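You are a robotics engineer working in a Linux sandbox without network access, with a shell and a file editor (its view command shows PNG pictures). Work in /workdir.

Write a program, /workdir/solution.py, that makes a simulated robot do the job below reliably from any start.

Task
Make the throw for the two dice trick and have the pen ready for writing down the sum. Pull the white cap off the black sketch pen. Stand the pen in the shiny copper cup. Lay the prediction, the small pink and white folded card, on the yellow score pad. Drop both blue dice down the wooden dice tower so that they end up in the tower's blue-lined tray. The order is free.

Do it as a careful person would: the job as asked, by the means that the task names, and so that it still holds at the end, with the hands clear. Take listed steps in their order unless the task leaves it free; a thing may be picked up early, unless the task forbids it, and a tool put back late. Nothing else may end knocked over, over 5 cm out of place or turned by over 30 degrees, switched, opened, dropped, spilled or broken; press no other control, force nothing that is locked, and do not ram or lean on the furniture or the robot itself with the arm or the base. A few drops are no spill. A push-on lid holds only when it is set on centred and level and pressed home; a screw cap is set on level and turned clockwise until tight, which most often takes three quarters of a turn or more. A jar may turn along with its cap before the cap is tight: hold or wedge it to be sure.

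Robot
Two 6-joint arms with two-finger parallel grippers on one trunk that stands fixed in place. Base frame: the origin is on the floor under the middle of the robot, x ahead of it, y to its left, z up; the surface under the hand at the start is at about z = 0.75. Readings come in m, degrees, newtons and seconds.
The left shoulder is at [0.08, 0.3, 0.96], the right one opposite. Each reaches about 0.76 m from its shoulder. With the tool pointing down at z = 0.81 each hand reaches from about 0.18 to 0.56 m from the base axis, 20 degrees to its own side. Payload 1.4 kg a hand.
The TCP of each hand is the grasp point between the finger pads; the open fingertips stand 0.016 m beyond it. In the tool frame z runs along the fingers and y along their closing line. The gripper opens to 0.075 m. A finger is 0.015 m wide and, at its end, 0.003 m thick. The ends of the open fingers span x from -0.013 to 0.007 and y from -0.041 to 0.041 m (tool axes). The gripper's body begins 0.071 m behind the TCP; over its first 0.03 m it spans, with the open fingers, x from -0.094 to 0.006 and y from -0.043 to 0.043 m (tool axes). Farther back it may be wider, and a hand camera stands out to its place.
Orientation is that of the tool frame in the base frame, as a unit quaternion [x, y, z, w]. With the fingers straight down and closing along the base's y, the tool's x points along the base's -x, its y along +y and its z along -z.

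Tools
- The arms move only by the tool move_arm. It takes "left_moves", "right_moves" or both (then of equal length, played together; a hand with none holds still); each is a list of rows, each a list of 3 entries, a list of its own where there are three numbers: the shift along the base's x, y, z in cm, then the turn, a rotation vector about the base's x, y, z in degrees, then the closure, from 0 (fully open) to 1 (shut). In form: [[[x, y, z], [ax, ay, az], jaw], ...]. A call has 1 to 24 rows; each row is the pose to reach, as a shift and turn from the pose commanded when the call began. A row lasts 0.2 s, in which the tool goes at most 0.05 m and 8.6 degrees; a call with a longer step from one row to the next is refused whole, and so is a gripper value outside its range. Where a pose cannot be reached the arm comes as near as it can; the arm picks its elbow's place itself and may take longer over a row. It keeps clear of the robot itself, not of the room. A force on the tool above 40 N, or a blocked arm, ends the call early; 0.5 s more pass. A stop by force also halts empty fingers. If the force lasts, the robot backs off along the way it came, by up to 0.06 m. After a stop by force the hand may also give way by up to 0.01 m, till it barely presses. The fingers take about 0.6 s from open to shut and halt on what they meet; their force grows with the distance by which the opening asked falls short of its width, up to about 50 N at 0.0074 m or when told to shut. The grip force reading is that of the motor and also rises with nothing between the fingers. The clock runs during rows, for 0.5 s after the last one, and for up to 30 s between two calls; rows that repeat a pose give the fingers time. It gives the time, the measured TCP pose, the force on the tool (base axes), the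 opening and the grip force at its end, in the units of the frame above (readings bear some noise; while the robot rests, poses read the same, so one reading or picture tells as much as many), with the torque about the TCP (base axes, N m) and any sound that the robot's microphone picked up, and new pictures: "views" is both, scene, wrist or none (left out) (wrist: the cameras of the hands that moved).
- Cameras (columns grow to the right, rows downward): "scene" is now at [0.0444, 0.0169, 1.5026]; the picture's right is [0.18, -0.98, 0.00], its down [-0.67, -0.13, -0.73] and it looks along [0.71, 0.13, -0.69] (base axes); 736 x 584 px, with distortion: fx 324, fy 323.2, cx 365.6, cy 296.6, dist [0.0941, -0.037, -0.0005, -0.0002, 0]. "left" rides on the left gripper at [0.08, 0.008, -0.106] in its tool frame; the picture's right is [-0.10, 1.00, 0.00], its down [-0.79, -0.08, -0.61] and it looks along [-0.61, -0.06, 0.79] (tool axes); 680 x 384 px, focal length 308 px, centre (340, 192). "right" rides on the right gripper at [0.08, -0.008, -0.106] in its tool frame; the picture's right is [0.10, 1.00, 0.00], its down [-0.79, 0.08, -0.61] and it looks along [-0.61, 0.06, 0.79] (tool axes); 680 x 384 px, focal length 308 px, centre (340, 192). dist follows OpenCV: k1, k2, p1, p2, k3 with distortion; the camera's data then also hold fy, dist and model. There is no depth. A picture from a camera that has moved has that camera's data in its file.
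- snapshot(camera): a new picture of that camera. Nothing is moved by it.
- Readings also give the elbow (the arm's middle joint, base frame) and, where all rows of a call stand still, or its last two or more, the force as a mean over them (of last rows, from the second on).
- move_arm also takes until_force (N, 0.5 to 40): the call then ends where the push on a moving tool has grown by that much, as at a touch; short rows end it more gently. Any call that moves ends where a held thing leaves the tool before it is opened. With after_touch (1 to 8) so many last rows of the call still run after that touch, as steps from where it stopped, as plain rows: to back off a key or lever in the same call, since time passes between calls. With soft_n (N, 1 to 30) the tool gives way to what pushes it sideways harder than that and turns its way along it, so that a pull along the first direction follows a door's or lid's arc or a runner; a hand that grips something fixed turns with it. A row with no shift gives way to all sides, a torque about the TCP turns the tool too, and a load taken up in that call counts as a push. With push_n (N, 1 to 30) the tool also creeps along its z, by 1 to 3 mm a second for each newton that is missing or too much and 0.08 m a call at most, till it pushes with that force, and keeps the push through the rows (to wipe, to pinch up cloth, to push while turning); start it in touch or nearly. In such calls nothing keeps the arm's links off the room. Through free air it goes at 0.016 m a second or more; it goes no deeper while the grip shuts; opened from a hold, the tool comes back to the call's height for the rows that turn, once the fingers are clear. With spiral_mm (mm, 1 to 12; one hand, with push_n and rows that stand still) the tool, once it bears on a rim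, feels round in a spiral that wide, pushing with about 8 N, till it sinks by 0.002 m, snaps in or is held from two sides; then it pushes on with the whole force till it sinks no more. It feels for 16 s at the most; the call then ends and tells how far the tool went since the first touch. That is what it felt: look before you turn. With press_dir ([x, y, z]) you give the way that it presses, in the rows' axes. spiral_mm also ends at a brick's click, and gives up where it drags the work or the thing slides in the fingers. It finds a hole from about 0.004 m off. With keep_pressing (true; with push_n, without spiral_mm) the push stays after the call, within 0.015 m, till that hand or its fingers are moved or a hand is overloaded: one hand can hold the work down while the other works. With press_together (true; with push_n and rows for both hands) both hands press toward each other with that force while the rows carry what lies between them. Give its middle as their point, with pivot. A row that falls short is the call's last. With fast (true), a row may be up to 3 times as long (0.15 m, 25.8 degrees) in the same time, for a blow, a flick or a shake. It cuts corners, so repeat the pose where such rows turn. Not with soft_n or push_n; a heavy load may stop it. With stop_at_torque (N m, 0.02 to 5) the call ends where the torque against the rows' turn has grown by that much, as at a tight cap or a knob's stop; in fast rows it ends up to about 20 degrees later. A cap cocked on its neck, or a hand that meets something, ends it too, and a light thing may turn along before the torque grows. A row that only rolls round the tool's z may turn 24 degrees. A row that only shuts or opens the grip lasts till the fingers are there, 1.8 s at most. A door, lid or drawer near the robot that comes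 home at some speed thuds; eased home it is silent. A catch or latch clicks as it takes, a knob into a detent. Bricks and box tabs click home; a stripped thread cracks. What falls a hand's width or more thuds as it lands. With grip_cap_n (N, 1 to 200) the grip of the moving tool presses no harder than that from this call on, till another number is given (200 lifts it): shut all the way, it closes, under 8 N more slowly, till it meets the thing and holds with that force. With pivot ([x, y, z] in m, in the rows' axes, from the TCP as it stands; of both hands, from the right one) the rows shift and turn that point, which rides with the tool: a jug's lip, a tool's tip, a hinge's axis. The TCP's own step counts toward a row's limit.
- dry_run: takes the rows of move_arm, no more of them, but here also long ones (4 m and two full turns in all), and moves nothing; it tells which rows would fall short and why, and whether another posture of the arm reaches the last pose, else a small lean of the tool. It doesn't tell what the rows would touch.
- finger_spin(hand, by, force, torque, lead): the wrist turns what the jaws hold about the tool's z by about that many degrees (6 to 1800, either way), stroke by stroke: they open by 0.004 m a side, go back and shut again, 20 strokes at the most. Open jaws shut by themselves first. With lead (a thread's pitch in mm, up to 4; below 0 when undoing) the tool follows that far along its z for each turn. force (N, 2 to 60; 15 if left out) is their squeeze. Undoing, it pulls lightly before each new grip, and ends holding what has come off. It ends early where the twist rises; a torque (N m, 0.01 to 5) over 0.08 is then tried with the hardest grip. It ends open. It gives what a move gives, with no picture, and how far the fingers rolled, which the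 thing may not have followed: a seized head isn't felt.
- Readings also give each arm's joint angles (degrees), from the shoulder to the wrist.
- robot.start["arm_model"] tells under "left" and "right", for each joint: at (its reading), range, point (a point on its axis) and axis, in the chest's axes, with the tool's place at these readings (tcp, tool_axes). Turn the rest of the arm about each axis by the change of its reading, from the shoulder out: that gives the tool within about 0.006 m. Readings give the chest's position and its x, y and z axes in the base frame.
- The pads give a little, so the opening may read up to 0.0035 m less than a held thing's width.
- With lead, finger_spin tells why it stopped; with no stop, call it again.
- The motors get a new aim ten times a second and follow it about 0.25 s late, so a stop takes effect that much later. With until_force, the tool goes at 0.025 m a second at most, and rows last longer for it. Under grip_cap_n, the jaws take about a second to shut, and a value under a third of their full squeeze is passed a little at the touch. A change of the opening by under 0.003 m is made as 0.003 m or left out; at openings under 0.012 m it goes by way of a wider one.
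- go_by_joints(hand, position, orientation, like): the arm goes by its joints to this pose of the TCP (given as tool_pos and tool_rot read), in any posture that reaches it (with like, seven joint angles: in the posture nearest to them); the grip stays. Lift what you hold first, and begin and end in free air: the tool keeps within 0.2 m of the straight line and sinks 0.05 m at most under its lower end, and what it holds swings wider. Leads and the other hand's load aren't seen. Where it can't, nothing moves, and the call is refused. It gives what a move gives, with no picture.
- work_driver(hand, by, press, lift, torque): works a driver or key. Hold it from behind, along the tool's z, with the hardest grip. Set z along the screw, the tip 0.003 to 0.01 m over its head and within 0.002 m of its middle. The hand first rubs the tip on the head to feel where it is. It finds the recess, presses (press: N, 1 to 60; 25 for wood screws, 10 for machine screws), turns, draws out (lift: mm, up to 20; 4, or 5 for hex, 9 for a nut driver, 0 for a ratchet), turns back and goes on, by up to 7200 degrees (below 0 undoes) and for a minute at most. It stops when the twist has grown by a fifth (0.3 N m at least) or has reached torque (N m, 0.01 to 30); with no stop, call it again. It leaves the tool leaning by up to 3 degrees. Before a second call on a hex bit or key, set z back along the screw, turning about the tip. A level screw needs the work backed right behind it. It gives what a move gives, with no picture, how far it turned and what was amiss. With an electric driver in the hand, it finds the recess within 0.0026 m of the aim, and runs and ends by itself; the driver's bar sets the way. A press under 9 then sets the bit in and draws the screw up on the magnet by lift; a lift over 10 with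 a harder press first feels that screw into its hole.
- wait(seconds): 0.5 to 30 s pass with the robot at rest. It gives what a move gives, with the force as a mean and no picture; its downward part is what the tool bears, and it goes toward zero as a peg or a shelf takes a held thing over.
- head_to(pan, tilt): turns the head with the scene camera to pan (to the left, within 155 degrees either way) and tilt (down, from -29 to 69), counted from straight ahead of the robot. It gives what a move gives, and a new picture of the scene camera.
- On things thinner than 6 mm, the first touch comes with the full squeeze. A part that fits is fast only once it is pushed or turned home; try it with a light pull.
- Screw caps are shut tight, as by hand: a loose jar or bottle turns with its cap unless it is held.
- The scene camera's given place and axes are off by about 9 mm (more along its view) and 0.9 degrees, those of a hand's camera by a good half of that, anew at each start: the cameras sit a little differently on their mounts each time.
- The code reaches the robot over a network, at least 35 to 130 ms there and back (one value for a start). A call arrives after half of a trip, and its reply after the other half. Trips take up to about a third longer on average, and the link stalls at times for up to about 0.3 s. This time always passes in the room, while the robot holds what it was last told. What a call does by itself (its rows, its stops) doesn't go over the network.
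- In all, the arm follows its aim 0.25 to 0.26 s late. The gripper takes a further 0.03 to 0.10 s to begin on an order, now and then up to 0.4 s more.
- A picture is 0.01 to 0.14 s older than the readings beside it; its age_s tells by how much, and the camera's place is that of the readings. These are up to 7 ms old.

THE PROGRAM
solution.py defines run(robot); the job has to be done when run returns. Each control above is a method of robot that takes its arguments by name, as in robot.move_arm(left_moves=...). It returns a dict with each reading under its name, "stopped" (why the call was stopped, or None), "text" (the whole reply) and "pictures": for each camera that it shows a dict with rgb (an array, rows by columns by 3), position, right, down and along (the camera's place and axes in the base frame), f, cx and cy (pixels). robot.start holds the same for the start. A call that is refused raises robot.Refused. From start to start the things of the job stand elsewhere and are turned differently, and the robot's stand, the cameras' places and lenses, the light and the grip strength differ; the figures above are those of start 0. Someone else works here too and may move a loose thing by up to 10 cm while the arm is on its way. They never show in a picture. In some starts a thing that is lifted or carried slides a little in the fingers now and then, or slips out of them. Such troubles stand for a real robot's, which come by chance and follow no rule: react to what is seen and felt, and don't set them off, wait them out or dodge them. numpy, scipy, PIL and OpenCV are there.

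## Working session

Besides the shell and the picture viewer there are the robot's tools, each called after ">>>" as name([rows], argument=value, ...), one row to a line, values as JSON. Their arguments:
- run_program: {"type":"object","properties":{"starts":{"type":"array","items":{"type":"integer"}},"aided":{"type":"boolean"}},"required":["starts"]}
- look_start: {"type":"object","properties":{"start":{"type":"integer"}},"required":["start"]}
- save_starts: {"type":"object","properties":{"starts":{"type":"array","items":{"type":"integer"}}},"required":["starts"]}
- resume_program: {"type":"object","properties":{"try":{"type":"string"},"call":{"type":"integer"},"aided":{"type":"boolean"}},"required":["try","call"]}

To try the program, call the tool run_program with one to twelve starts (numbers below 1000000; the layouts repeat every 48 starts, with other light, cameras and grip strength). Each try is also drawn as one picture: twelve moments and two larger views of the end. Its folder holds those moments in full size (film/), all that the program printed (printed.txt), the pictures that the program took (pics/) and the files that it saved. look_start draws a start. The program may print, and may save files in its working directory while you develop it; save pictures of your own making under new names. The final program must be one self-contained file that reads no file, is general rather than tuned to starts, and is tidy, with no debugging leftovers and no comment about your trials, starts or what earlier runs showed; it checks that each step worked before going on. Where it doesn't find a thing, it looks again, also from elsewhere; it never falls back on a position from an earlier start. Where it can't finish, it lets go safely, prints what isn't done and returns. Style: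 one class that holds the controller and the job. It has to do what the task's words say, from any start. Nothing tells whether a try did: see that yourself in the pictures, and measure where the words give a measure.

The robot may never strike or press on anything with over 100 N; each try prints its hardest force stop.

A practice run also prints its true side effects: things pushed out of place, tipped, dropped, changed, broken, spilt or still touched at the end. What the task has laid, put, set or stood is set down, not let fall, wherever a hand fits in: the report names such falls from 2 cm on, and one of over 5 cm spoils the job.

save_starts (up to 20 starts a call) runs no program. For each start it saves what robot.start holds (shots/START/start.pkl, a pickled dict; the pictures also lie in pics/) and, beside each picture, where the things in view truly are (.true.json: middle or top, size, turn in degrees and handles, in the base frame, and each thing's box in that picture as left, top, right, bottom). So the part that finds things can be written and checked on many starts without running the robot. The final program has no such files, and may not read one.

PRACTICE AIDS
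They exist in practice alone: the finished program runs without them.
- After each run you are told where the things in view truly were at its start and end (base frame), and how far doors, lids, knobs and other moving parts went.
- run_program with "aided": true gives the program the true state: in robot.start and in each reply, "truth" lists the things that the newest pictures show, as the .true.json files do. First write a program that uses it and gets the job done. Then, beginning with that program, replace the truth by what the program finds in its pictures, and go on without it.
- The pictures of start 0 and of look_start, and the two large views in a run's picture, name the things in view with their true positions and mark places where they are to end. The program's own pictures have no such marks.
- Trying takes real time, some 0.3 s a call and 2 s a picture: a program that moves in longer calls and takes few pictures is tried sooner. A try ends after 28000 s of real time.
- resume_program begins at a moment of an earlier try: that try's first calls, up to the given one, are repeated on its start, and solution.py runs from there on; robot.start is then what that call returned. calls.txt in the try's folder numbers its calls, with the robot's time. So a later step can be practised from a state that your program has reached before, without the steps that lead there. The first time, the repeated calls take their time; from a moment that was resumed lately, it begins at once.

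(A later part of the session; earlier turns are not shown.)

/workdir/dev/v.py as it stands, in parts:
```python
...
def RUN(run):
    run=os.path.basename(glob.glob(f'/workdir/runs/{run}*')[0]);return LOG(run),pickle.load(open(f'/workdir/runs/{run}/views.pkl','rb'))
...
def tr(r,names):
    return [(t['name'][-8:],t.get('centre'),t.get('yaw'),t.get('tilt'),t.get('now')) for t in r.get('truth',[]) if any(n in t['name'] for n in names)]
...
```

View /workdir/view/a.png

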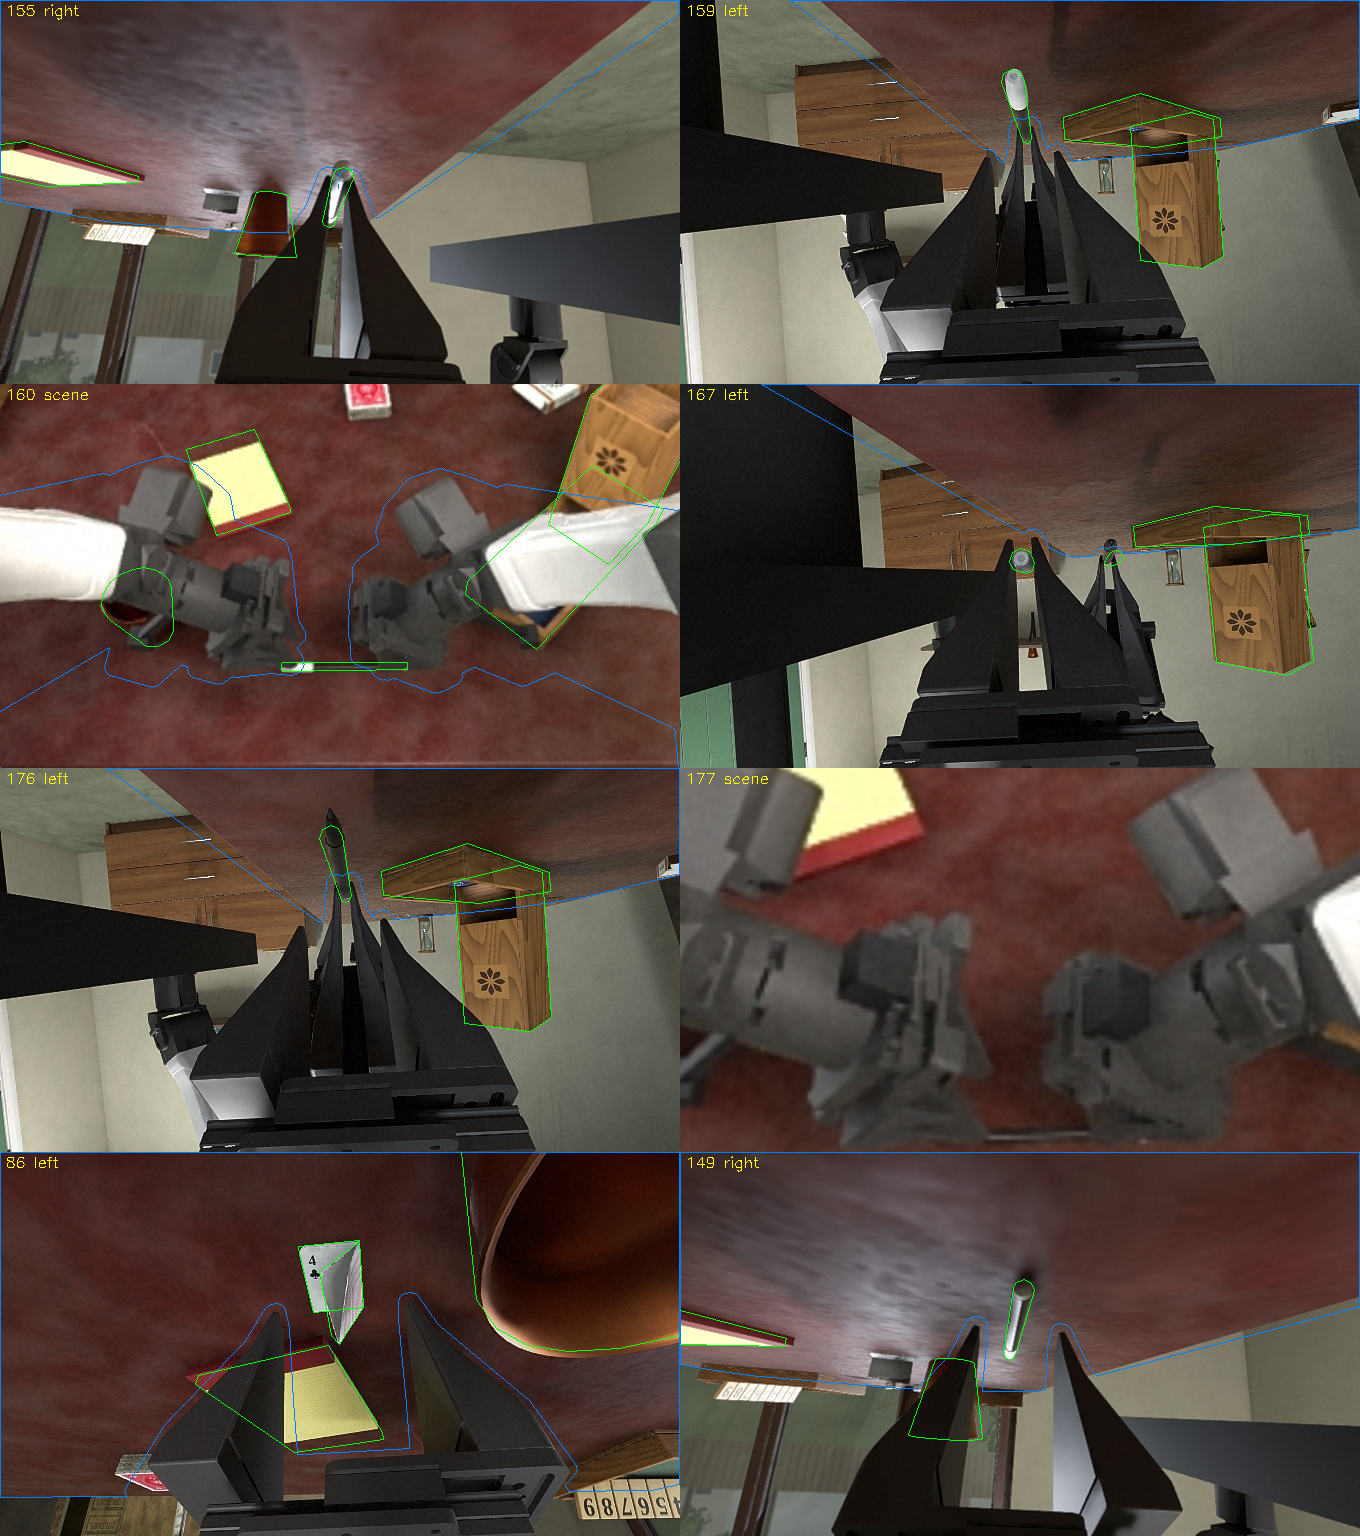

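```bash
cd /workdir; sed -n 195,246p runs/015*/dev.txt | grep -v "^  locate" | cut -c1-130; cat > /tmp/a.py <<'E'
import sys;sys.path.insert(0,'/workdir/dev')
from v import *
L,V=RUN('015');last=None
for c in range(80,183):
    n,k,r=L[c];t=tr(r,['folded card','conjuring'] if c<138 else ['pen'])
    t=[x for x in t if 'leaf' not in x[0]]
    if t!=last: print(c,n,r.get('time'),r.get('left_width'),r.get('left_tool_pos'),[x[1:4] for x in t])
    last=t
E
python3 /tmp/a.py;  python3 dev/v.py 015 117 121 122:-:card:2 131 132:-:cup:2 128:-:cup:2
```

```text
 > lay_card  #111
  > need pad card #111
  > inspect card #111
   travel left [499, 199, 887]h-12t0 ->  err [0.9, -0.3, 0.9] F [9.1, -2.5, 3.0] #111 0.1s
   hand_view left True -> view112 play [-0.1, -0.0, -0.0, 0.0, 0.0, 0.1] #112 0.4s
   locate card [view112,view113] -> True [529, 200, 750]h-170 q=0.88 #113 1.1s
  plan_pick card [529, 200, 750]h-170 [14]  -> [left,[6, -4, 23]h-180t42]  #113 0.0s
  > pick_up card [14] left [6, -4, 23]h-180t42 #114
   grip left 0.06 -> 0.0596  #114 0.0s
   travel left [522, 203, 823]h10t42 ->  err [-0.1, 0.9, -2.1] F [4.8, 0.1, -1.2] #115 0.1s
   hand_view left True -> view116 play [-0.0, -0.0, -0.0, 0.0, 0.0, -0.1] #116 0.4s
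   locate card [view116,view117] -> True [529, 200, 750]h-170 q=0.85 #117 1.2s
   glide left [522, 203, 813]h10t42 ->  err [-0.6, 0.2, -1.0] F [-0.2, 0.4, 2.3] #118 0.0s
   glide left [522, 203, 788]h10t42 ->  err [1.2, -1.3, 0.4] F [-0.7, -0.6, 0.5] #120 0.0s
   hand_view left False -> view121(UNREG) play [-0.0, -0.0, -0.0, 0.0, 0.0, -0.1] #121 0.0s
   locate card [view121(UNREG),view122] -> True [528, 200, 750]h-170 q=0.62 #122 1.3s
   > close_on left card [522, 203, 773]h10t42 #123
    glide left [522, 203, 773]h10t42 0.25 ->  err [-1.1, -0.4, -0.4] F [-0.1, 0.5, 1.5] #123 0.0s
    grip left 0 -> 0.0099  #124 0.0s
    grip left 0.06 -> 0.0596  #125 0.0s
    glide left [522, 203, 823]h10t42 ->  err [-0.2, 0.9, -2.4] F [-0.2, -0.1, -2.9] #126 0.0s
TROUBLE the left hand missed the card
 > clear_up  #127
 > survey  #127
 > lay_card  #129
  > need pad card #129
  > inspect card #129
   travel left [504, 206, 887]h-38t0 ->  err [-0.4, 0.6, 0.9] F [-6.4, 1.9, -0.6] #129 0.1s
   hand_view left True -> view130 play [-0.1, 0.0, 0.0, -0.0, 0.1, 0.1] #130 0.4s
   locate card [view130,view131] -> True [531, 195, 750]h-176 q=0.88 #131 1.1s
  plan_pick card [531, 195, 750]h-176 [14]  -> [left,[6, -4, 23]h-180t42]  #131 0.0s
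  > pick_up card [14] left [6, -4, 23]h-180t42 #132
   grip left 0.06 -> 0.0596  #132 0.0s
   travel left [525, 198, 823]h4t42 ->  err [-1.1, 0.6, -2.2] F [3.5, -0.6, -1.7] #133 0.1s
   hand_view left True -> view134 play [-0.0, 0.0, 0.0, 0.0, 0.0, -0.0] #134 0.4s
   locate card [view134,view135] -> False [531, 195, 750]h-176 q=0.00 #135 1.3s
TROUBLE the card is not where it was seen
 > clear_up  #136
 > survey  #136
80 move_arm 193.3 0.0601 [0.4991, 0.2131, 0.8849] [([0.53, 0.216, 0.75], -170.0, 0), ([0.444, 0.274, 0.79], -100.0, 0)]
89 move_arm 207.2 0.0078 [0.526, 0.2213, 0.7728] [([0.529, 0.206, 0.757], -172.0, 28), ([0.444, 0.274, 0.79], -100.0, 0)]
90 move_arm 208.6 0.0601 [0.5242, 0.2218, 0.7719] [([0.529, 0.205, 0.75], -173.0, 0), ([0.444, 0.274, 0.79], -100.0, 0)]
106 move_arm 241.4 0.0078 [0.5256, 0.2118, 0.7725] [([0.528, 0.197, 0.758], -170.0, 30), ([0.444, 0.274, 0.79], -100.0, 0)]
107 move_arm 242.8 0.0596 [0.5256, 0.212, 0.7724] [([0.528, 0.196, 0.75], -171.0, 0), ([0.444, 0.274, 0.79], -100.0, 0)]
123 move_arm 278.6 0.0596 [0.5207, 0.1984, 0.7716] [([0.528, 0.196, 0.75], -171.0, 0), ([0.443, 0.275, 0.79], -100.0, 0)]
124 move_arm 279.9 0.0099 [0.5204, 0.1991, 0.7701] [([0.531, 0.19, 0.754], -174.0, 14), ([0.443, 0.275, 0.79], -100.0, 0)]
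125 move_arm 281.3 0.0596 [0.5204, 0.1992, 0.77] [([0.53, 0.191, 0.75], -175.0, 0), ([0.443, 0.275, 0.79], -100.0, 0)]
126 move_arm 283.3 0.0596 [0.5214, 0.1994, 0.8194] [([0.53, 0.191, 0.75], -175.0, 0), ([0.443, 0.275, 0.79], -99.0, 0)]
133 move_arm 306.1 0.0596 [0.5235, 0.1951, 0.8201] [([0.508, 0.279, 0.75], 168.0, 0), ([0.443, 0.275, 0.79], -99.0, 0)]
138 move_arm 326.3 0.0596 [0.3659, 0.1069, 0.8811] [([0.395, 0.094, 0.755], -85.0, 90), ([0.39, 0.151, 0.755], -85.0, 90)]
142 move_arm 336.0 0.0596 [0.154, 0.5544, 0.961] [([0.395, 0.094, 0.755], -85.0, 90)]
144 move_arm 343.0 0.0596 [0.1538, 0.5542, 0.9609] [([0.395, 0.094, 0.755], -85.0, 90), ([0.39, 0.151, 0.755], -85.0, 90)]
152 move_arm 356.6 0.0596 [0.1535, 0.5539, 0.9608] [([0.392, 0.094, 0.755], -158.0, 90), ([0.387, 0.151, 0.755], -159.0, 90)]
153 move_arm 358.5 0.0596 [0.1535, 0.5539, 0.9608] [([0.394, 0.094, 0.799], -169.0, 90), ([0.389, 0.151, 0.799], -170.0, 90)]
154 move_arm 360.6 0.0596 [0.1535, 0.5539, 0.9608] [([0.365, 0.032, 0.8], -180.0, 90), ([0.365, 0.09, 0.8], 179.0, 90)]
155 move_arm 361.6 0.0596 [0.1536, 0.5537, 0.9609] [([0.364, 0.032, 0.8], 180.0, 90), ([0.365, 0.089, 0.8], 179.0, 90)]
156 move_arm 363.2 0.0296 [0.1537, 0.5536, 0.9609] [([0.364, 0.032, 0.8], 180.0, 90), ([0.364, 0.089, 0.8], 179.0, 90)]
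157 move_arm 367.1 0.0296 [0.3565, 0.3327, 0.9465] [([0.364, 0.032, 0.8], 180.0, 90), ([0.364, 0.089, 0.8], 178.0, 90)]
158 move_arm 370.8 0.0296 [0.3646, 0.097, 0.8459] [([0.364, 0.032, 0.8], 179.0, 90), ([0.364, 0.089, 0.8], 178.0, 90)]
162 move_arm 375.8 0.0296 [0.3616, 0.097, 0.8047] [([0.364, 0.031, 0.8], 179.0, 90), ([0.364, 0.089, 0.8], 178.0, 90)]
163 move_arm 377.0 0.0086 [0.3622, 0.0971, 0.8047] [([0.363, 0.032, 0.8], -178.0, 90), ([0.363, 0.089, 0.8], 179.0, 90)]
164 move_arm 381.1 0.0086 [0.3634, 0.1641, 0.8057] [([0.367, 0.037, 0.801], 126.0, 93), ([0.362, 0.154, 0.802], 139.0, 91)]
165 move_arm 387.0 0.0086 [0.3961, 0.1442, 0.9322] [([0.367, 0.037, 0.801], 125.0, 93), ([0.4, 0.143, 0.922], 19.0, 41)]
166 move_arm 391.8 0.0086 [0.3266, 0.1496, 0.8122] [([0.367, 0.036, 0.801], 125.0, 93), ([0.324, 0.141, 0.807], 174.0, 90)]
167 move_arm 392.8 0.0086 [0.3266, 0.1497, 0.8122] [([0.367, 0.036, 0.801], 124.0, 93), ([0.324, 0.141, 0.807], 173.0, 90)]
168 move_arm 395.0 0.0086 [0.3277, 0.1495, 0.7763] [([0.367, 0.036, 0.801], 124.0, 93), ([0.325, 0.14, 0.772], 169.0, 90)]
169 move_arm 396.5 0.0086 [0.3268, 0.1489, 0.7658] [([0.367, 0.036, 0.801], 124.0, 93), ([0.325, 0.14, 0.761], 144.0, 91)]
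170 move_arm 398.1 0.0296 [0.325, 0.1487, 0.7665] [([0.367, 0.036, 0.801], 124.0, 93), ([0.333, 0.139, 0.755], -6.0, 93)]
171 move_arm 400.1 0.0296 [0.3287, 0.1501, 0.8125] [([0.367, 0.036, 0.801], 124.0, 93), ([0.333, 0.139, 0.755], -6.0, 92)]
172 move_arm 401.2 0.0357 [0.3294, 0.1502, 0.8135] [([0.367, 0.036, 0.801], 123.0, 93), ([0.333, 0.139, 0.755], -6.0, 92)]
173 move_arm 405.9 0.0357 [0.349, 0.2654, 0.9219] [([0.367, 0.035, 0.801], 123.0, 93), ([0.333, 0.139, 0.755], -6.0, 92)]
175 move_arm 413.6 0.0357 [0.3666, 0.0677, 0.8483] [([0.367, 0.035, 0.801], 122.0, 93), ([0.333, 0.139, 0.755], -6.0, 92)]
180 move_arm 419.9 0.0067 [0.3663, 0.0667, 0.8105] [([0.367, 0.035, 0.801], 120.0, 93), ([0.333, 0.139, 0.755], -6.0, 92)]
182 move_arm 422.9 0.0067 [0.3662, 0.0667, 0.8104] [([0.366, 0.035, 0.801], 120.0, 93), ([0.333, 0.139, 0.755], -6.0, 92)]Traceback (most recent call last):
  File "/workdir/dev/v.py", line 26, in <module>
    a=(a.split(':')+['','',''])[:4];ims.append(draw(VIEW(L,V,int(a[0])),a[1].strip('-'),a[2].replace('_',' '),a[1]!='-',float(a[3] or 1)))
                                                    ~~~~^^^^^^^^^^^^^^^
  File "/workdir/dev/v.py", line 6, in VIEW
    v=[v for v in V if v['call']==c and cam in(None,v['cam'])][0];p=L[c][2]['pictures'][v['cam']];z=2 if v['cam']=='scene' else 1
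      ~~~~~~~~~~~~~~~~~~~~~~~~~~~~~~~~~~~~~~~~~~~~~~~~~~~~~~~~^^^
IndexError: list index out of range
```

```bash
cd /workdir/dev; wc -l src/*.py; cat src/a_head.py src/b_geom.py
```

```text
wc: 'src/*.py': No such file or directory
cat: src/a_head.py: No such file or directory
cat: src/b_geom.py: No such file or directory
```

```bash
cd /workdir/dev; cat src/c_vision.py src/d_things.py
```

```text
cat: src/c_vision.py: No such file or directory
cat: src/d_things.py: No such file or directory
```

```bash
cd /workdir; ls; ls dev src; wc -l src/*.py; cat dev/build.sh; cat src/a_head.py src/b_geom.py
```

```text
__pycache__
dev
pics
runs
shots
solution.py
src
start0
view
dev:
__pycache__
build.sh
camerr.py
exp1.py
exp2.py
exp3.py
exp4.py
exp5.py
exp6.py
exp7.py
exp_base.py
featt.py
fing0.py
fit0.py
fit1.py
kin.py
lg.sh
load.py
mk.sh
mont.py
reach.py
rec.py
reg0.py
summ.py
t_find.py
t_fing.py
util.py
v.py

src:
a_head.py
b_geom.py
c_vision.py
d_things.py
e_core.py
f_motion.py
g_skills.py
   58 src/a_head.py
  201 src/b_geom.py
  187 src/c_vision.py
  235 src/d_things.py
  271 src/e_core.py
  152 src/f_motion.py
  274 src/g_skills.py
 1378 total
#!/bin/bash
# usage: build.sh [extra dev files]; concatenates the sources
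cd /workdir; cat src/[a-y]_*.py > /tmp/core.py
if [ $# -eq 0 ]; then cat /tmp/core.py src/z_run.py > solution.py; else cat /tmp/core.py dev/rec.py "$@" > solution.py; fi
python3 -m py_compile solution.py
"""Two dice trick: dice down the tower, card on the pad, pen uncapped and stood in the cup.

The arms and cameras are only roughly calibrated, so every hand picture is matched against the
head camera's picture of the mottled table top. That refines a model of the joint and mount errors,
and all things and poses are then handled in one true frame (metres, degrees).
"""
from collections import namedtuple
from itertools import product

import cv2
import numpy as np
from scipy.optimize import least_squares
from scipy.sparse.csgraph import dijkstra
from scipy.spatial.distance import cdist
from scipy.spatial.transform import Rotation

HANDS = ("left", "right")
SIDE = {"left": 1, "right": -1}
TABLE = 0.75
UP = np.array([0.0, 0.0, 1.0])

# The arm: six joints, from the shoulder to the wrist.
UPPER_ARM, FOREARM, WRIST, ELBOW_BEND = 0.264, 0.2522, 0.074, 13.76
WRIST_TO_TCP = np.array([0.044, 0.0, 0.1663])
JOINT_LOW = np.array([-140.0, -84.0, 31.0, -85.0, 6.0, -114.0])
JOINT_HIGH = np.array([140.0, 114.0, 168.0, 85.0, 174.0, 114.0])
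JOINT_FRICTION = np.array([0.15, 0.6, 0.4, 0.25, 0.28, 0.28])
JOINT_PLAY = np.array([0.15, 0.12, 0.15, 0.25, 0.25, 0.3])
JOINT_SWEEP = np.radians([0.55, 0.55, 0.45, 0.25, 0.18, 0.11])
PARKED = np.array([-70.0, 4.0, 104.0, 66.0, 90.0, 0.0])
FULL_OPENING = 0.075
FINGERTIP = np.array([(0.006, 0.0, 0.0155), (-0.005, 0.0, 0.015)])
PINCH, PINCH_IN_AIR = np.array([0.001, 0.0, 0.01]), np.array([-0.001, 0.0, 0.006])
SIGHT = np.array([-0.42, 0.0, 0.91])
HOVER = 0.05
TRUNK = (np.array([0.0, 0.0, 0.8]), np.eye(3), np.array([0.08, 0.2, 0.8]), 0.02)

# Expected size of the calibration errors. Head: turn and shift of its camera. Each arm: joint
# zeros, sag under torque, play under gravity, turn and shift of its camera.
HEAD_ERROR = [0.6, 0.6, 0.6, 0.005, 0.005, 0.012]
ARM_ERROR = [0.8, 0.8, 0.8, 2.0, 2.0, 3.5, 0.05, 0.08, 0.3, 0.3, 0.15, 0.15,
             0.35, 0.35, 0.35, 0.0035, 0.0035, 0.007]
ERROR_SIZE = np.array(HEAD_ERROR + ARM_ERROR + ARM_ERROR)
ERROR_PART = {"scene": slice(0, 6), "left": slice(6, 24), "right": slice(24, 42)}

# The map of the table top.
MAP_CORNER, MAP_CELL, MAP_SHAPE = np.array([0.16, -0.72]), 0.002, (420, 720)
CLUTTER_HEIGHT = 0.03

# The things. Like a pose of the TCP, a place is a point and axes; its point is level with the underside.
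DIE = 0.018
CUP_RIM, CUP_FOOT, CUP_HEIGHT, CUP_FLOOR = 0.039, 0.022, 0.081, 0.004
PAD_HALF, PAD_BINDING, PAD_HEIGHT = (0.0525, 0.065), 0.018, 0.008
CARD_HALF, LEAF_LENGTH, LEAF_SLOPE = (0.022, 0.0145), 0.029, 60.0
PEN_LENGTH, PEN_RADIUS, BARREL_END = 0.128, 0.004, 0.104
CAP_LENGTH, CAP_RADIUS = 0.034, 0.005
TRAY_HALF, TRAY_HEIGHT, TRAY_FLOOR, TRAY_WALL = (0.056, 0.135), 0.03, 0.008, 0.008
SHAFT_MIDDLE, SHAFT_HALF, SHAFT_HEIGHT = 0.079, 0.048, 0.23


# ---------------------------------------------------------------------------- geometry

def rot_x(degrees):
    c, s = np.cos(np.radians(degrees)), np.sin(np.radians(degrees))
    return np.array([[1, 0, 0], [0, c, -s], [0, s, c]])


def rot_y(degrees):
    c, s = np.cos(np.radians(degrees)), np.sin(np.radians(degrees))
    return np.array([[c, 0, s], [0, 1, 0], [-s, 0, c]])


def rot_z(degrees):
    c, s = np.cos(np.radians(degrees)), np.sin(np.radians(degrees))
    return np.array([[c, -s, 0], [s, c, 0], [0, 0, 1]])


def rot_vector(vector):
    return cv2.Rodrigues(np.radians(vector))[0]


def turn_between(before, after):
    """Rotation vector, in degrees about the base's axes, from one orientation to another."""
    return Rotation.from_matrix(after @ before.T).as_rotvec(degrees=True)


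def wrap(degrees, period=360.0):
    return (degrees + period / 2) % period - period / 2


def heading_of(vector):
    return np.degrees(np.arctan2(vector[1], vector[0]))


def length(vector):
    return float(np.linalg.norm(vector))


def placed(pose, points):
    return points @ pose[1].T + pose[0]


def chain(outer, inner):
    return placed(outer, inner[0]), outer[1] @ inner[1]


def undo(pose):
    return -pose[0] @ pose[1], pose[1].T


def raised(pose, rise):
    return pose[0] + rise * UP, pose[1]


def lying(point, heading, level=TABLE):
    return np.array([point[0], point[1], level]), rot_z(heading)


def first(option):
    return option[0]


def tool_axes(heading, tilt=0.0, roll=0.0):
    """Fingers tilted from straight down toward a heading; unrolled, they close level."""
    return rot_z(heading) @ rot_y(180.0 - tilt) @ rot_z(roll)


def arm_base(hand):
    return np.array([0.06, 0.3 * SIDE[hand], 0.96])


def range_from(hand, point):
    return length((point[:2] - arm_base(hand)[:2]))


def bearing_from(hand, point):
    return heading_of(point[:2] - arm_base(hand)[:2])


def arm_chain(hand, joints):
    """Shoulder, elbow, the two wrist joints, the axis of the second, the TCP and the tool's axes."""
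    side = SIDE[hand]
    swing = rot_z(-side * joints[0])
    shoulder = arm_base(hand) + 0.02 * swing[:, 0]
    elbow = shoulder + UPPER_ARM * swing @ rot_y(joints[1])[:, 2]
    pitch_joint = elbow + FOREARM * swing @ rot_y(joints[1] + joints[2] - ELBOW_BEND)[:, 2]
    pitched = swing @ rot_y(joints[1] + joints[2] + joints[3])
    yaw_joint = pitch_joint + WRIST * pitched[:, 2]
    axes = pitched @ rot_x(-side * (joints[4] - 90.0)) @ rot_z(-side * joints[5])
    return shoulder, elbow, pitch_joint, yaw_joint, -pitched[:, 0], yaw_joint + axes @ WRIST_TO_TCP, axes


def forward(hand, joints):
    return arm_chain(hand, joints)[-2:]


def inverse(hand, position, axes):
    """The joint angles for a pose of the TCP, or None where it is out of reach."""
    side = SIDE[hand]
    wrist = position - axes @ WRIST_TO_TCP - arm_base(hand)
    swing = heading_of(wrist)
    local = rot_z(-swing) @ axes
    pitch = np.degrees(np.arctan2(local[0, 2], local[2, 2])) % 360
    yaw = -np.degrees(np.arcsin(np.clip(local[1, 2], -1, 1)))
    roll = heading_of((rot_y(pitch) @ rot_x(yaw)).T @ local[:, 0])
    out = np.hypot(wrist[0], wrist[1]) - 0.02 - WRIST * np.sin(np.radians(pitch))
    up = wrist[2] - WRIST * np.cos(np.radians(pitch))
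    cosine = (out ** 2 + up ** 2 - UPPER_ARM ** 2 - FOREARM ** 2) / (2 * UPPER_ARM * FOREARM)
    if abs(cosine) > 1:
        return None
    bend = np.arccos(cosine)
    lift = np.degrees(np.arctan2(out, up) - np.arctan2(FOREARM * np.sin(bend), UPPER_ARM + FOREARM * cosine))
    elbow = np.degrees(bend) + ELBOW_BEND
    return np.array([-side * swing, lift, elbow, pitch - lift - elbow, 90.0 - side * yaw, -side * roll])


def solve(hand, position, axes):
    """The joint angles for a pose of the TCP, or None where they would leave their ranges."""
    joints = inverse(hand, position, axes)
    return joints if joints is not None and (JOINT_LOW < joints).all() and (joints < JOINT_HIGH).all() else None


def gravity_torques(hand, joints):
    """Rough torque of the arm's weight on the shoulder, the elbow and the first two wrist joints."""
    shoulder, elbow, pitch_joint, yaw_joint, yaw_axis, _, axes = arm_chain(hand, joints)
    centres = np.array([(shoulder + elbow) / 2, (elbow + pitch_joint) / 2, (pitch_joint + yaw_joint) / 2,
                        yaw_joint, yaw_joint + 0.06 * axes[:, 2]])
    weights = np.array([14.0, 10.0, 4.5, 4.0, 6.0])
    pitch_axis = rot_z(-SIDE[hand] * joints[0])[:, 1]
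    hinges = ((shoulder, pitch_axis, 0), (elbow, pitch_axis, 1), (pitch_joint, pitch_axis, 2),
              (yaw_joint, SIDE[hand] * yaw_axis, 4))
    levers = [(weights[link:] @ (centres[link:] - point), axis) for point, axis, link in hinges]
    return np.array([lever[0] * axis[1] - lever[1] * axis[0] for lever, axis in levers])


def joint_errors(errors, torques):
    """How far the joints truly stand from their readings."""
    offsets = errors[:6].copy()
    offsets[1:5] += (errors[6:10] + [0.04, 0.06, 0.15, 0.15]) * torques
    offsets[3:5] += (errors[10:12] + 0.1) * np.tanh(torques[2:] / 0.05)
    return offsets


def box(low, high):
    return np.array(list(product(*zip(low, high))), float)


def ring(radius, height, count=20):
    angles = np.linspace(0, 2 * np.pi, count, endpoint=False)
    return np.stack([radius * np.cos(angles), radius * np.sin(angles), np.full(count, height)], axis=1)


def finger_solids(opening):
    """Convex pieces of the fingers and the gripper's body, in the tool frame."""
    tip = [(6, 0, 15.5), (6, 3, 15.5), (-4, 0, 15), (-4, 3, 15)]
    waist = [(6, 0, -10), (6, 7.3, -10), (-29.5, 0, -10)]
    root = [(6, 23.5, -50), (6, 25, -70), (6, 0, -70), (-70, 0, -50), (-94, 0, -60), (-94, 25, -60)]
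    solids = [(np.array(piece) / 1000 + [0, opening / 2, 0]) * [1, side, 1]
              for side in (1, -1) for piece in (tip + waist, waist + root)]
    return solids + [box((-0.094, -0.05, -0.09), (0.006, 0.05, -0.064))]


def hand_spheres(opening, mount):
    """Spheres (x, y, z, radius) that cover the hand and its camera, in the tool frame."""
    finger = np.array([(5, 1.5, 14, 2), (-7, 1.5, 13, 3), (2, 3, 0, 4), (0, 5, -15, 6), (-2, 9, -32, 9),
                       (-5, 13, -55, 12), (-17, 3, 0, 4), (-28, 4, -15, 6), (-42, 7, -34, 9),
                       (-62, 10, -52, 11), (-84, 13, -65, 12), (-35, 13, -58, 13)]) / 1000
    finger = finger + [0, opening / 2, 0, 0]
    rail = [(x, y, -0.078, 0.016) for x in (-0.008, -0.044, -0.08) for y in (-0.03, 0.0, 0.03)]
    motors = [(-0.044, 0, -0.11, 0.032), (-0.044, 0, -0.165, 0.034), (-0.08, 0, -0.10, 0.018)]
    stalk = [(x, 0, -0.116, 0.008) for x in (0.0, 0.025, 0.05, 0.07)]
    camera = mount[0] + box((-0.011, -0.011, -0.023), (0.011, 0.011, -0.001)) @ mount[1]
    return np.vstack([finger, finger * [1, -1, 1, 1], rail, motors, stalk, np.c_[camera, np.full(8, 0.002)]])


def arm_spheres(hand, joints, on_hand):
    """Spheres that cover the arm from the elbow on, in the base frame; those on the hand come first."""
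    _, elbow, pitch_joint, yaw_joint, yaw_axis, position, axes = arm_chain(hand, joints)
    links = [(*(yaw_joint + 0.055 * yaw_axis), 0.04), (*pitch_joint, 0.045), (*elbow, 0.055)]
    links += [(*(elbow + share * (pitch_joint - elbow)), 0.042) for share in (0.25, 0.5, 0.75)]
    return np.vstack([np.c_[on_hand[:, :3] @ axes.T + position, on_hand[:, 3]], links])


def arm_solids(hand, joints):
    """Convex solids that cover the arm up to the gripper's body, in the base frame."""
    shoulder, elbow, pitch_joint, yaw_joint, yaw_axis, *pose = arm_chain(hand, joints)
    ball = np.vstack([ring(0.7, -0.7, 8), ring(1, 0, 12), ring(0.7, 0.7, 8), UP, -UP])
    links = ((shoulder, elbow, 0.07), (elbow, pitch_joint, 0.06), (pitch_joint, yaw_joint + 0.055 * yaw_axis, 0.052))
    on_hand = (box((-0.1, -0.045, -0.21), (0.0, 0.045, -0.08)), box((0.0, -0.025, -0.14), (0.105, 0.025, -0.095)))
    return ([np.vstack([start + radius * ball, end + radius * ball]) for start, end, radius in links] +
            [placed(pose, solid) for solid in on_hand])


def solid_distance(solid, points):
    """Distance of points from a block: centre, axes, half sizes and the radius round its z axis."""
    centre, axes, half, radius = solid
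    beyond = np.abs((points - centre) @ axes) - half
    flat = np.linalg.norm(np.maximum(beyond[:, :2], 0), axis=1) + np.minimum(beyond[:, :2].max(axis=1), 0) - radius
    return np.hypot(np.maximum(flat, 0), np.maximum(beyond[:, 2], 0)) + np.minimum(np.maximum(flat, beyond[:, 2]), 0)
```

```bash
cd /workdir; cat src/c_vision.py
```

```text
# ---------------------------------------------------------------------------- pictures

def ramp(values, low, high):
    return np.clip((values - low) / (high - low), 0, 1)


def make_view(picture, zoom=1):
    """A picture without lens distortion, split into log colour ratios and brightness."""
    lens = np.array([[picture["f"], 0, picture["cx"]], [0, picture.get("fy", picture["f"]), picture["cy"]], [0, 0, 1]])
    rgb = np.asarray(picture["rgb"], np.float32)
    zoomed = np.diag([zoom, zoom, 1.0]) @ lens
    if zoom != 1 or "dist" in picture:
        size = (rgb.shape[1] * zoom, rgb.shape[0] * zoom)
        maps = cv2.initUndistortRectifyMap(lens, np.array(picture.get("dist", [0.0] * 5), float), None, zoomed,
                                           size, cv2.CV_32FC1)
        rgb = cv2.remap(rgb, *maps, cv2.INTER_LINEAR)
    smooth = cv2.GaussianBlur(rgb, (0, 0), 0.9) + 4
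    return {"lens": zoomed, "red": np.log(smooth[..., 0] / smooth[..., 1]), "light": smooth[..., 1].copy(),
            "warm": np.log(smooth[..., 1] / smooth[..., 2]), "colours": {}, "grounds": {}, "zoom": zoom,
            "valid": np.ones(rgb.shape[:2], np.float32), "at": np.array(picture["position"], float),
            "axes": np.array([picture["right"], picture["down"], picture["along"]], float)}


def project(view, points):
    seen = (points - view["at"]) @ view["axes"].T @ view["lens"].T
    return seen[..., :2] / np.maximum(seen[..., 2:], 0.005)


def sight_lines(view, pixels):
    """Directions, in the camera's own axes, through pixels."""
    return np.c_[pixels, np.ones(len(pixels))] @ np.linalg.inv(view["lens"]).T


def onto_level(at, directions, height):
    return at + directions * (height - at[2]) / np.minimum(directions[:, 2:], -1e-3)


def map_points(cells):
    return np.c_[MAP_CORNER + MAP_CELL * np.asarray(cells, float), np.full(len(cells), TABLE)]


def map_range(point):
    """The distance of each cell of the map from a point."""
    rows, columns = np.ogrid[:MAP_SHAPE[0], :MAP_SHAPE[1]]
    row, column = (point[:2] - MAP_CORNER) / MAP_CELL
    return np.hypot(rows - row, columns - column) * MAP_CELL


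def map_distance(taken):
    """The distance of each cell of the map from the nearest one that is taken."""
    return cv2.distanceTransform(np.uint8(~taken), cv2.DIST_L2, 5).clip(0, 500) * MAP_CELL


def map_cells(points):
    cells = np.rint((np.atleast_2d(points)[:, :2] - MAP_CORNER) / MAP_CELL).astype(int)
    return tuple(np.clip(cells, 0, np.array(MAP_SHAPE) - 1).T)


def to_map(view, image, height=TABLE):
    """An image laid flat on a level plane: rows run along x, columns along y."""
    plane = np.array([[0, MAP_CELL, MAP_CORNER[0]], [MAP_CELL, 0, MAP_CORNER[1]], [0, 0, height]])
    plane[:, 2] -= view["at"]
    warp = view["lens"] @ view["axes"] @ plane
    flat = cv2.warpPerspective(image, warp, MAP_SHAPE[::-1], flags=cv2.INTER_LINEAR | cv2.WARP_INVERSE_MAP)
    rows, columns = np.ogrid[:MAP_SHAPE[0], :MAP_SHAPE[1]]
    return flat * (warp[2, 0] * columns + warp[2, 1] * rows + warp[2, 2] > 0.02)


def paint(image, view, solids, value, margin=0):
    """Draws the outlines of convex solids, filled, into an image."""
    for solid in solids:
        ahead = solid[(solid - view["at"]) @ view["axes"][2] > 0.01]
        if len(ahead):
            hull = cv2.convexHull(np.clip(project(view, ahead), -4000, 4000).astype(np.int32))
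            cv2.fillConvexPoly(image, hull, value)
            cv2.polylines(image, [hull], True, value, 2 * margin + 1)
    return image


def bare_table(view):
    red, warm = view["red"], view["warm"]
    bare = (red > 0.24) & (red + warm < 1.3) & (warm > -0.3) & (warm < np.minimum(1.2 * red - 0.1, 0.45))
    return bare.astype(np.float32) * view["valid"]


def table_points(view):
    """Points all over the table top: the convex hull of the largest stretch of its colour."""
    bare = cv2.morphologyEx(bare_table(view).astype(np.uint8), cv2.MORPH_OPEN, np.ones((13, 13)))
    outline = max(cv2.findContours(bare, cv2.RETR_EXTERNAL, cv2.CHAIN_APPROX_SIMPLE)[0], key=cv2.contourArea)
    inside = cv2.fillConvexPoly(np.zeros_like(bare), cv2.convexHull(outline), 1)
    pixels = np.argwhere(inside[::6, ::6])[:, ::-1] * 6
    return onto_level(view["at"], sight_lines(view, pixels) @ view["axes"], TABLE)


def table_pattern(view, farthest=2.0):
    """The table top's mottling on the map, with even contrast, and where it is known."""
    known = to_map(view, cv2.erode(bare_table(view), np.ones((9, 9)))) > 0.99
    known = (known & (map_range(view["at"]) < farthest)).astype(np.float32)
    red = to_map(view, view["red"]).astype(np.float32)

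    def local_mean(image, size):
        return cv2.GaussianBlur(image * known, (0, 0), size) / (cv2.GaussianBlur(known, (0, 0), size) + 1e-3)

    detail = local_mean(red, 1.2) - local_mean(red, 4.5)
    return np.clip(detail / (local_mean(np.abs(detail), 8) + 0.003), -2.5, 2.5) * known, known


def match_patches(seen, reference, reach, most=70, half=14):
    """Map cells of patches of one table pattern, and where they lie in another."""
    (pattern, known), (target, target_known) = seen, reference
    size, border = 2 * half + 1, half + reach
    usable = (cv2.blur(known, (size, size)) > 0.7) & (cv2.blur(target_known, (size, size)) > 0.5)
    target = np.pad(target, border)
    cells = np.argwhere(usable[half:-half:6, half:-half:6]) * 6 + half
    sources, found = [], []
    for row, column in cells[np.random.default_rng(0).permutation(len(cells))[:most]]:
        fit = cv2.matchTemplate(target[row:row + 2 * border + 1, column:column + 2 * border + 1],
                                pattern[row - half:row + half + 1, column - half:column + half + 1],
                                cv2.TM_CCOEFF_NORMED)
        i, j = np.unravel_index(fit.argmax(), fit.shape)
        if fit[i, j] > 0.4 and 0 < min(i, j) and max(i, j) < 2 * reach:
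            peak = [(a - c) / (2 * min(a - 2 * b + c, -1e-6)) for a, b, c in (fit[i - 1:i + 2, j], fit[i, j - 1:j + 2])]
            sources.append((row, column))
            found.append((row + i - reach + peak[0], column + j - reach + peak[1]))
    return np.array(sources, float), np.array(found, float)


def agreeing_matches(sources, found, tolerance):
    """Only the matches that one view of a plane explains."""
    if len(sources) < 10:
        return [], []
    _, agree = cv2.findHomography(sources, found, cv2.RANSAC, tolerance)
    agree = np.zeros(len(sources), bool) if agree is None else agree.ravel() > 0
    if agree.sum() < max(10, 0.3 * len(sources)):
        return [], []
    return map_points(sources[agree]), map_points(found[agree])


def climb(score, start, steps, rounds=4):
    """Pattern search for a high score; returns the score and its place."""
    best, steps = np.array(start, float), np.array(steps, float)
    top, tried = score(best), set()
    moves = [move for move in product(*[(1, -1, 0) if step else (0,) for step in steps]) if 0 < np.abs(move).sum() < 3]
    for _ in range(rounds):
        for _ in range(12):
            before = top
            for move in moves:
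                trial = best + move * steps
                if (key := tuple(trial.round(7))) not in tried and (value := score(trial)) > top:
                    top, best = value, trial
                tried.add(key)
            if top == before:
                break
        steps = steps / 2
    return top, best


def sample(image, pixels):
    pixels = np.asarray(pixels, np.float32).reshape(-1, 1, 2)
    return cv2.remap(image, pixels, None, cv2.INTER_LINEAR, borderMode=cv2.BORDER_REPLICATE).ravel()


def camera_shift(red, lens, mount):
    """How far a hand's camera sits from its given place, from the outline of the open fingers."""
    corners = np.array([(6, 21.3, -45), (6, 7.3, -10), (6, 5.4, 0), (6, 3.4, 12), (6, 1.5, 15.5), (2, 0, 15.3),
                        (-4, 0, 14), (-15, 0, 4), (-29, 0, -9.5)]) / 1000 + [0, FULL_OPENING / 2, 0]
    stations = np.linspace(0, len(corners) - 1, 57)
    outline = np.stack([np.interp(stations, np.arange(len(corners)), corners[:, k]) for k in range(3)], axis=1)

    def contrast(shift, gap):
        total = 0.0
        for side in (1, -1):
            edge = project({"at": mount[0] + shift, "axes": mount[1], "lens": lens}, outline * [1, side, 1])
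            along = np.gradient(edge, axis=0)
            outward = side * gap * along[:, ::-1] * [-1, 1] / np.linalg.norm(along, axis=1, keepdims=True)
            total += np.clip(sample(red, edge + outward) - sample(red, edge - outward), -0.1, 0.35).mean()
        return total / 2

    grid = np.array(list(product(range(-4, 5), range(-4, 5), range(-3, 4)))) * [0.0025, 0.0025, 0.006] @ mount[1]
    shift = max(grid, key=lambda s: contrast(s, 5.0))
    axes = mount[1] * [[1], [1], [3]]
    for gap, step in ((4.0, 0.001), (1.8, 0.0005)):
        quality, more = climb(lambda s: contrast(shift + s @ axes, gap), np.zeros(3), [step] * 3)
        shift = shift + more @ axes
    return shift, quality
```

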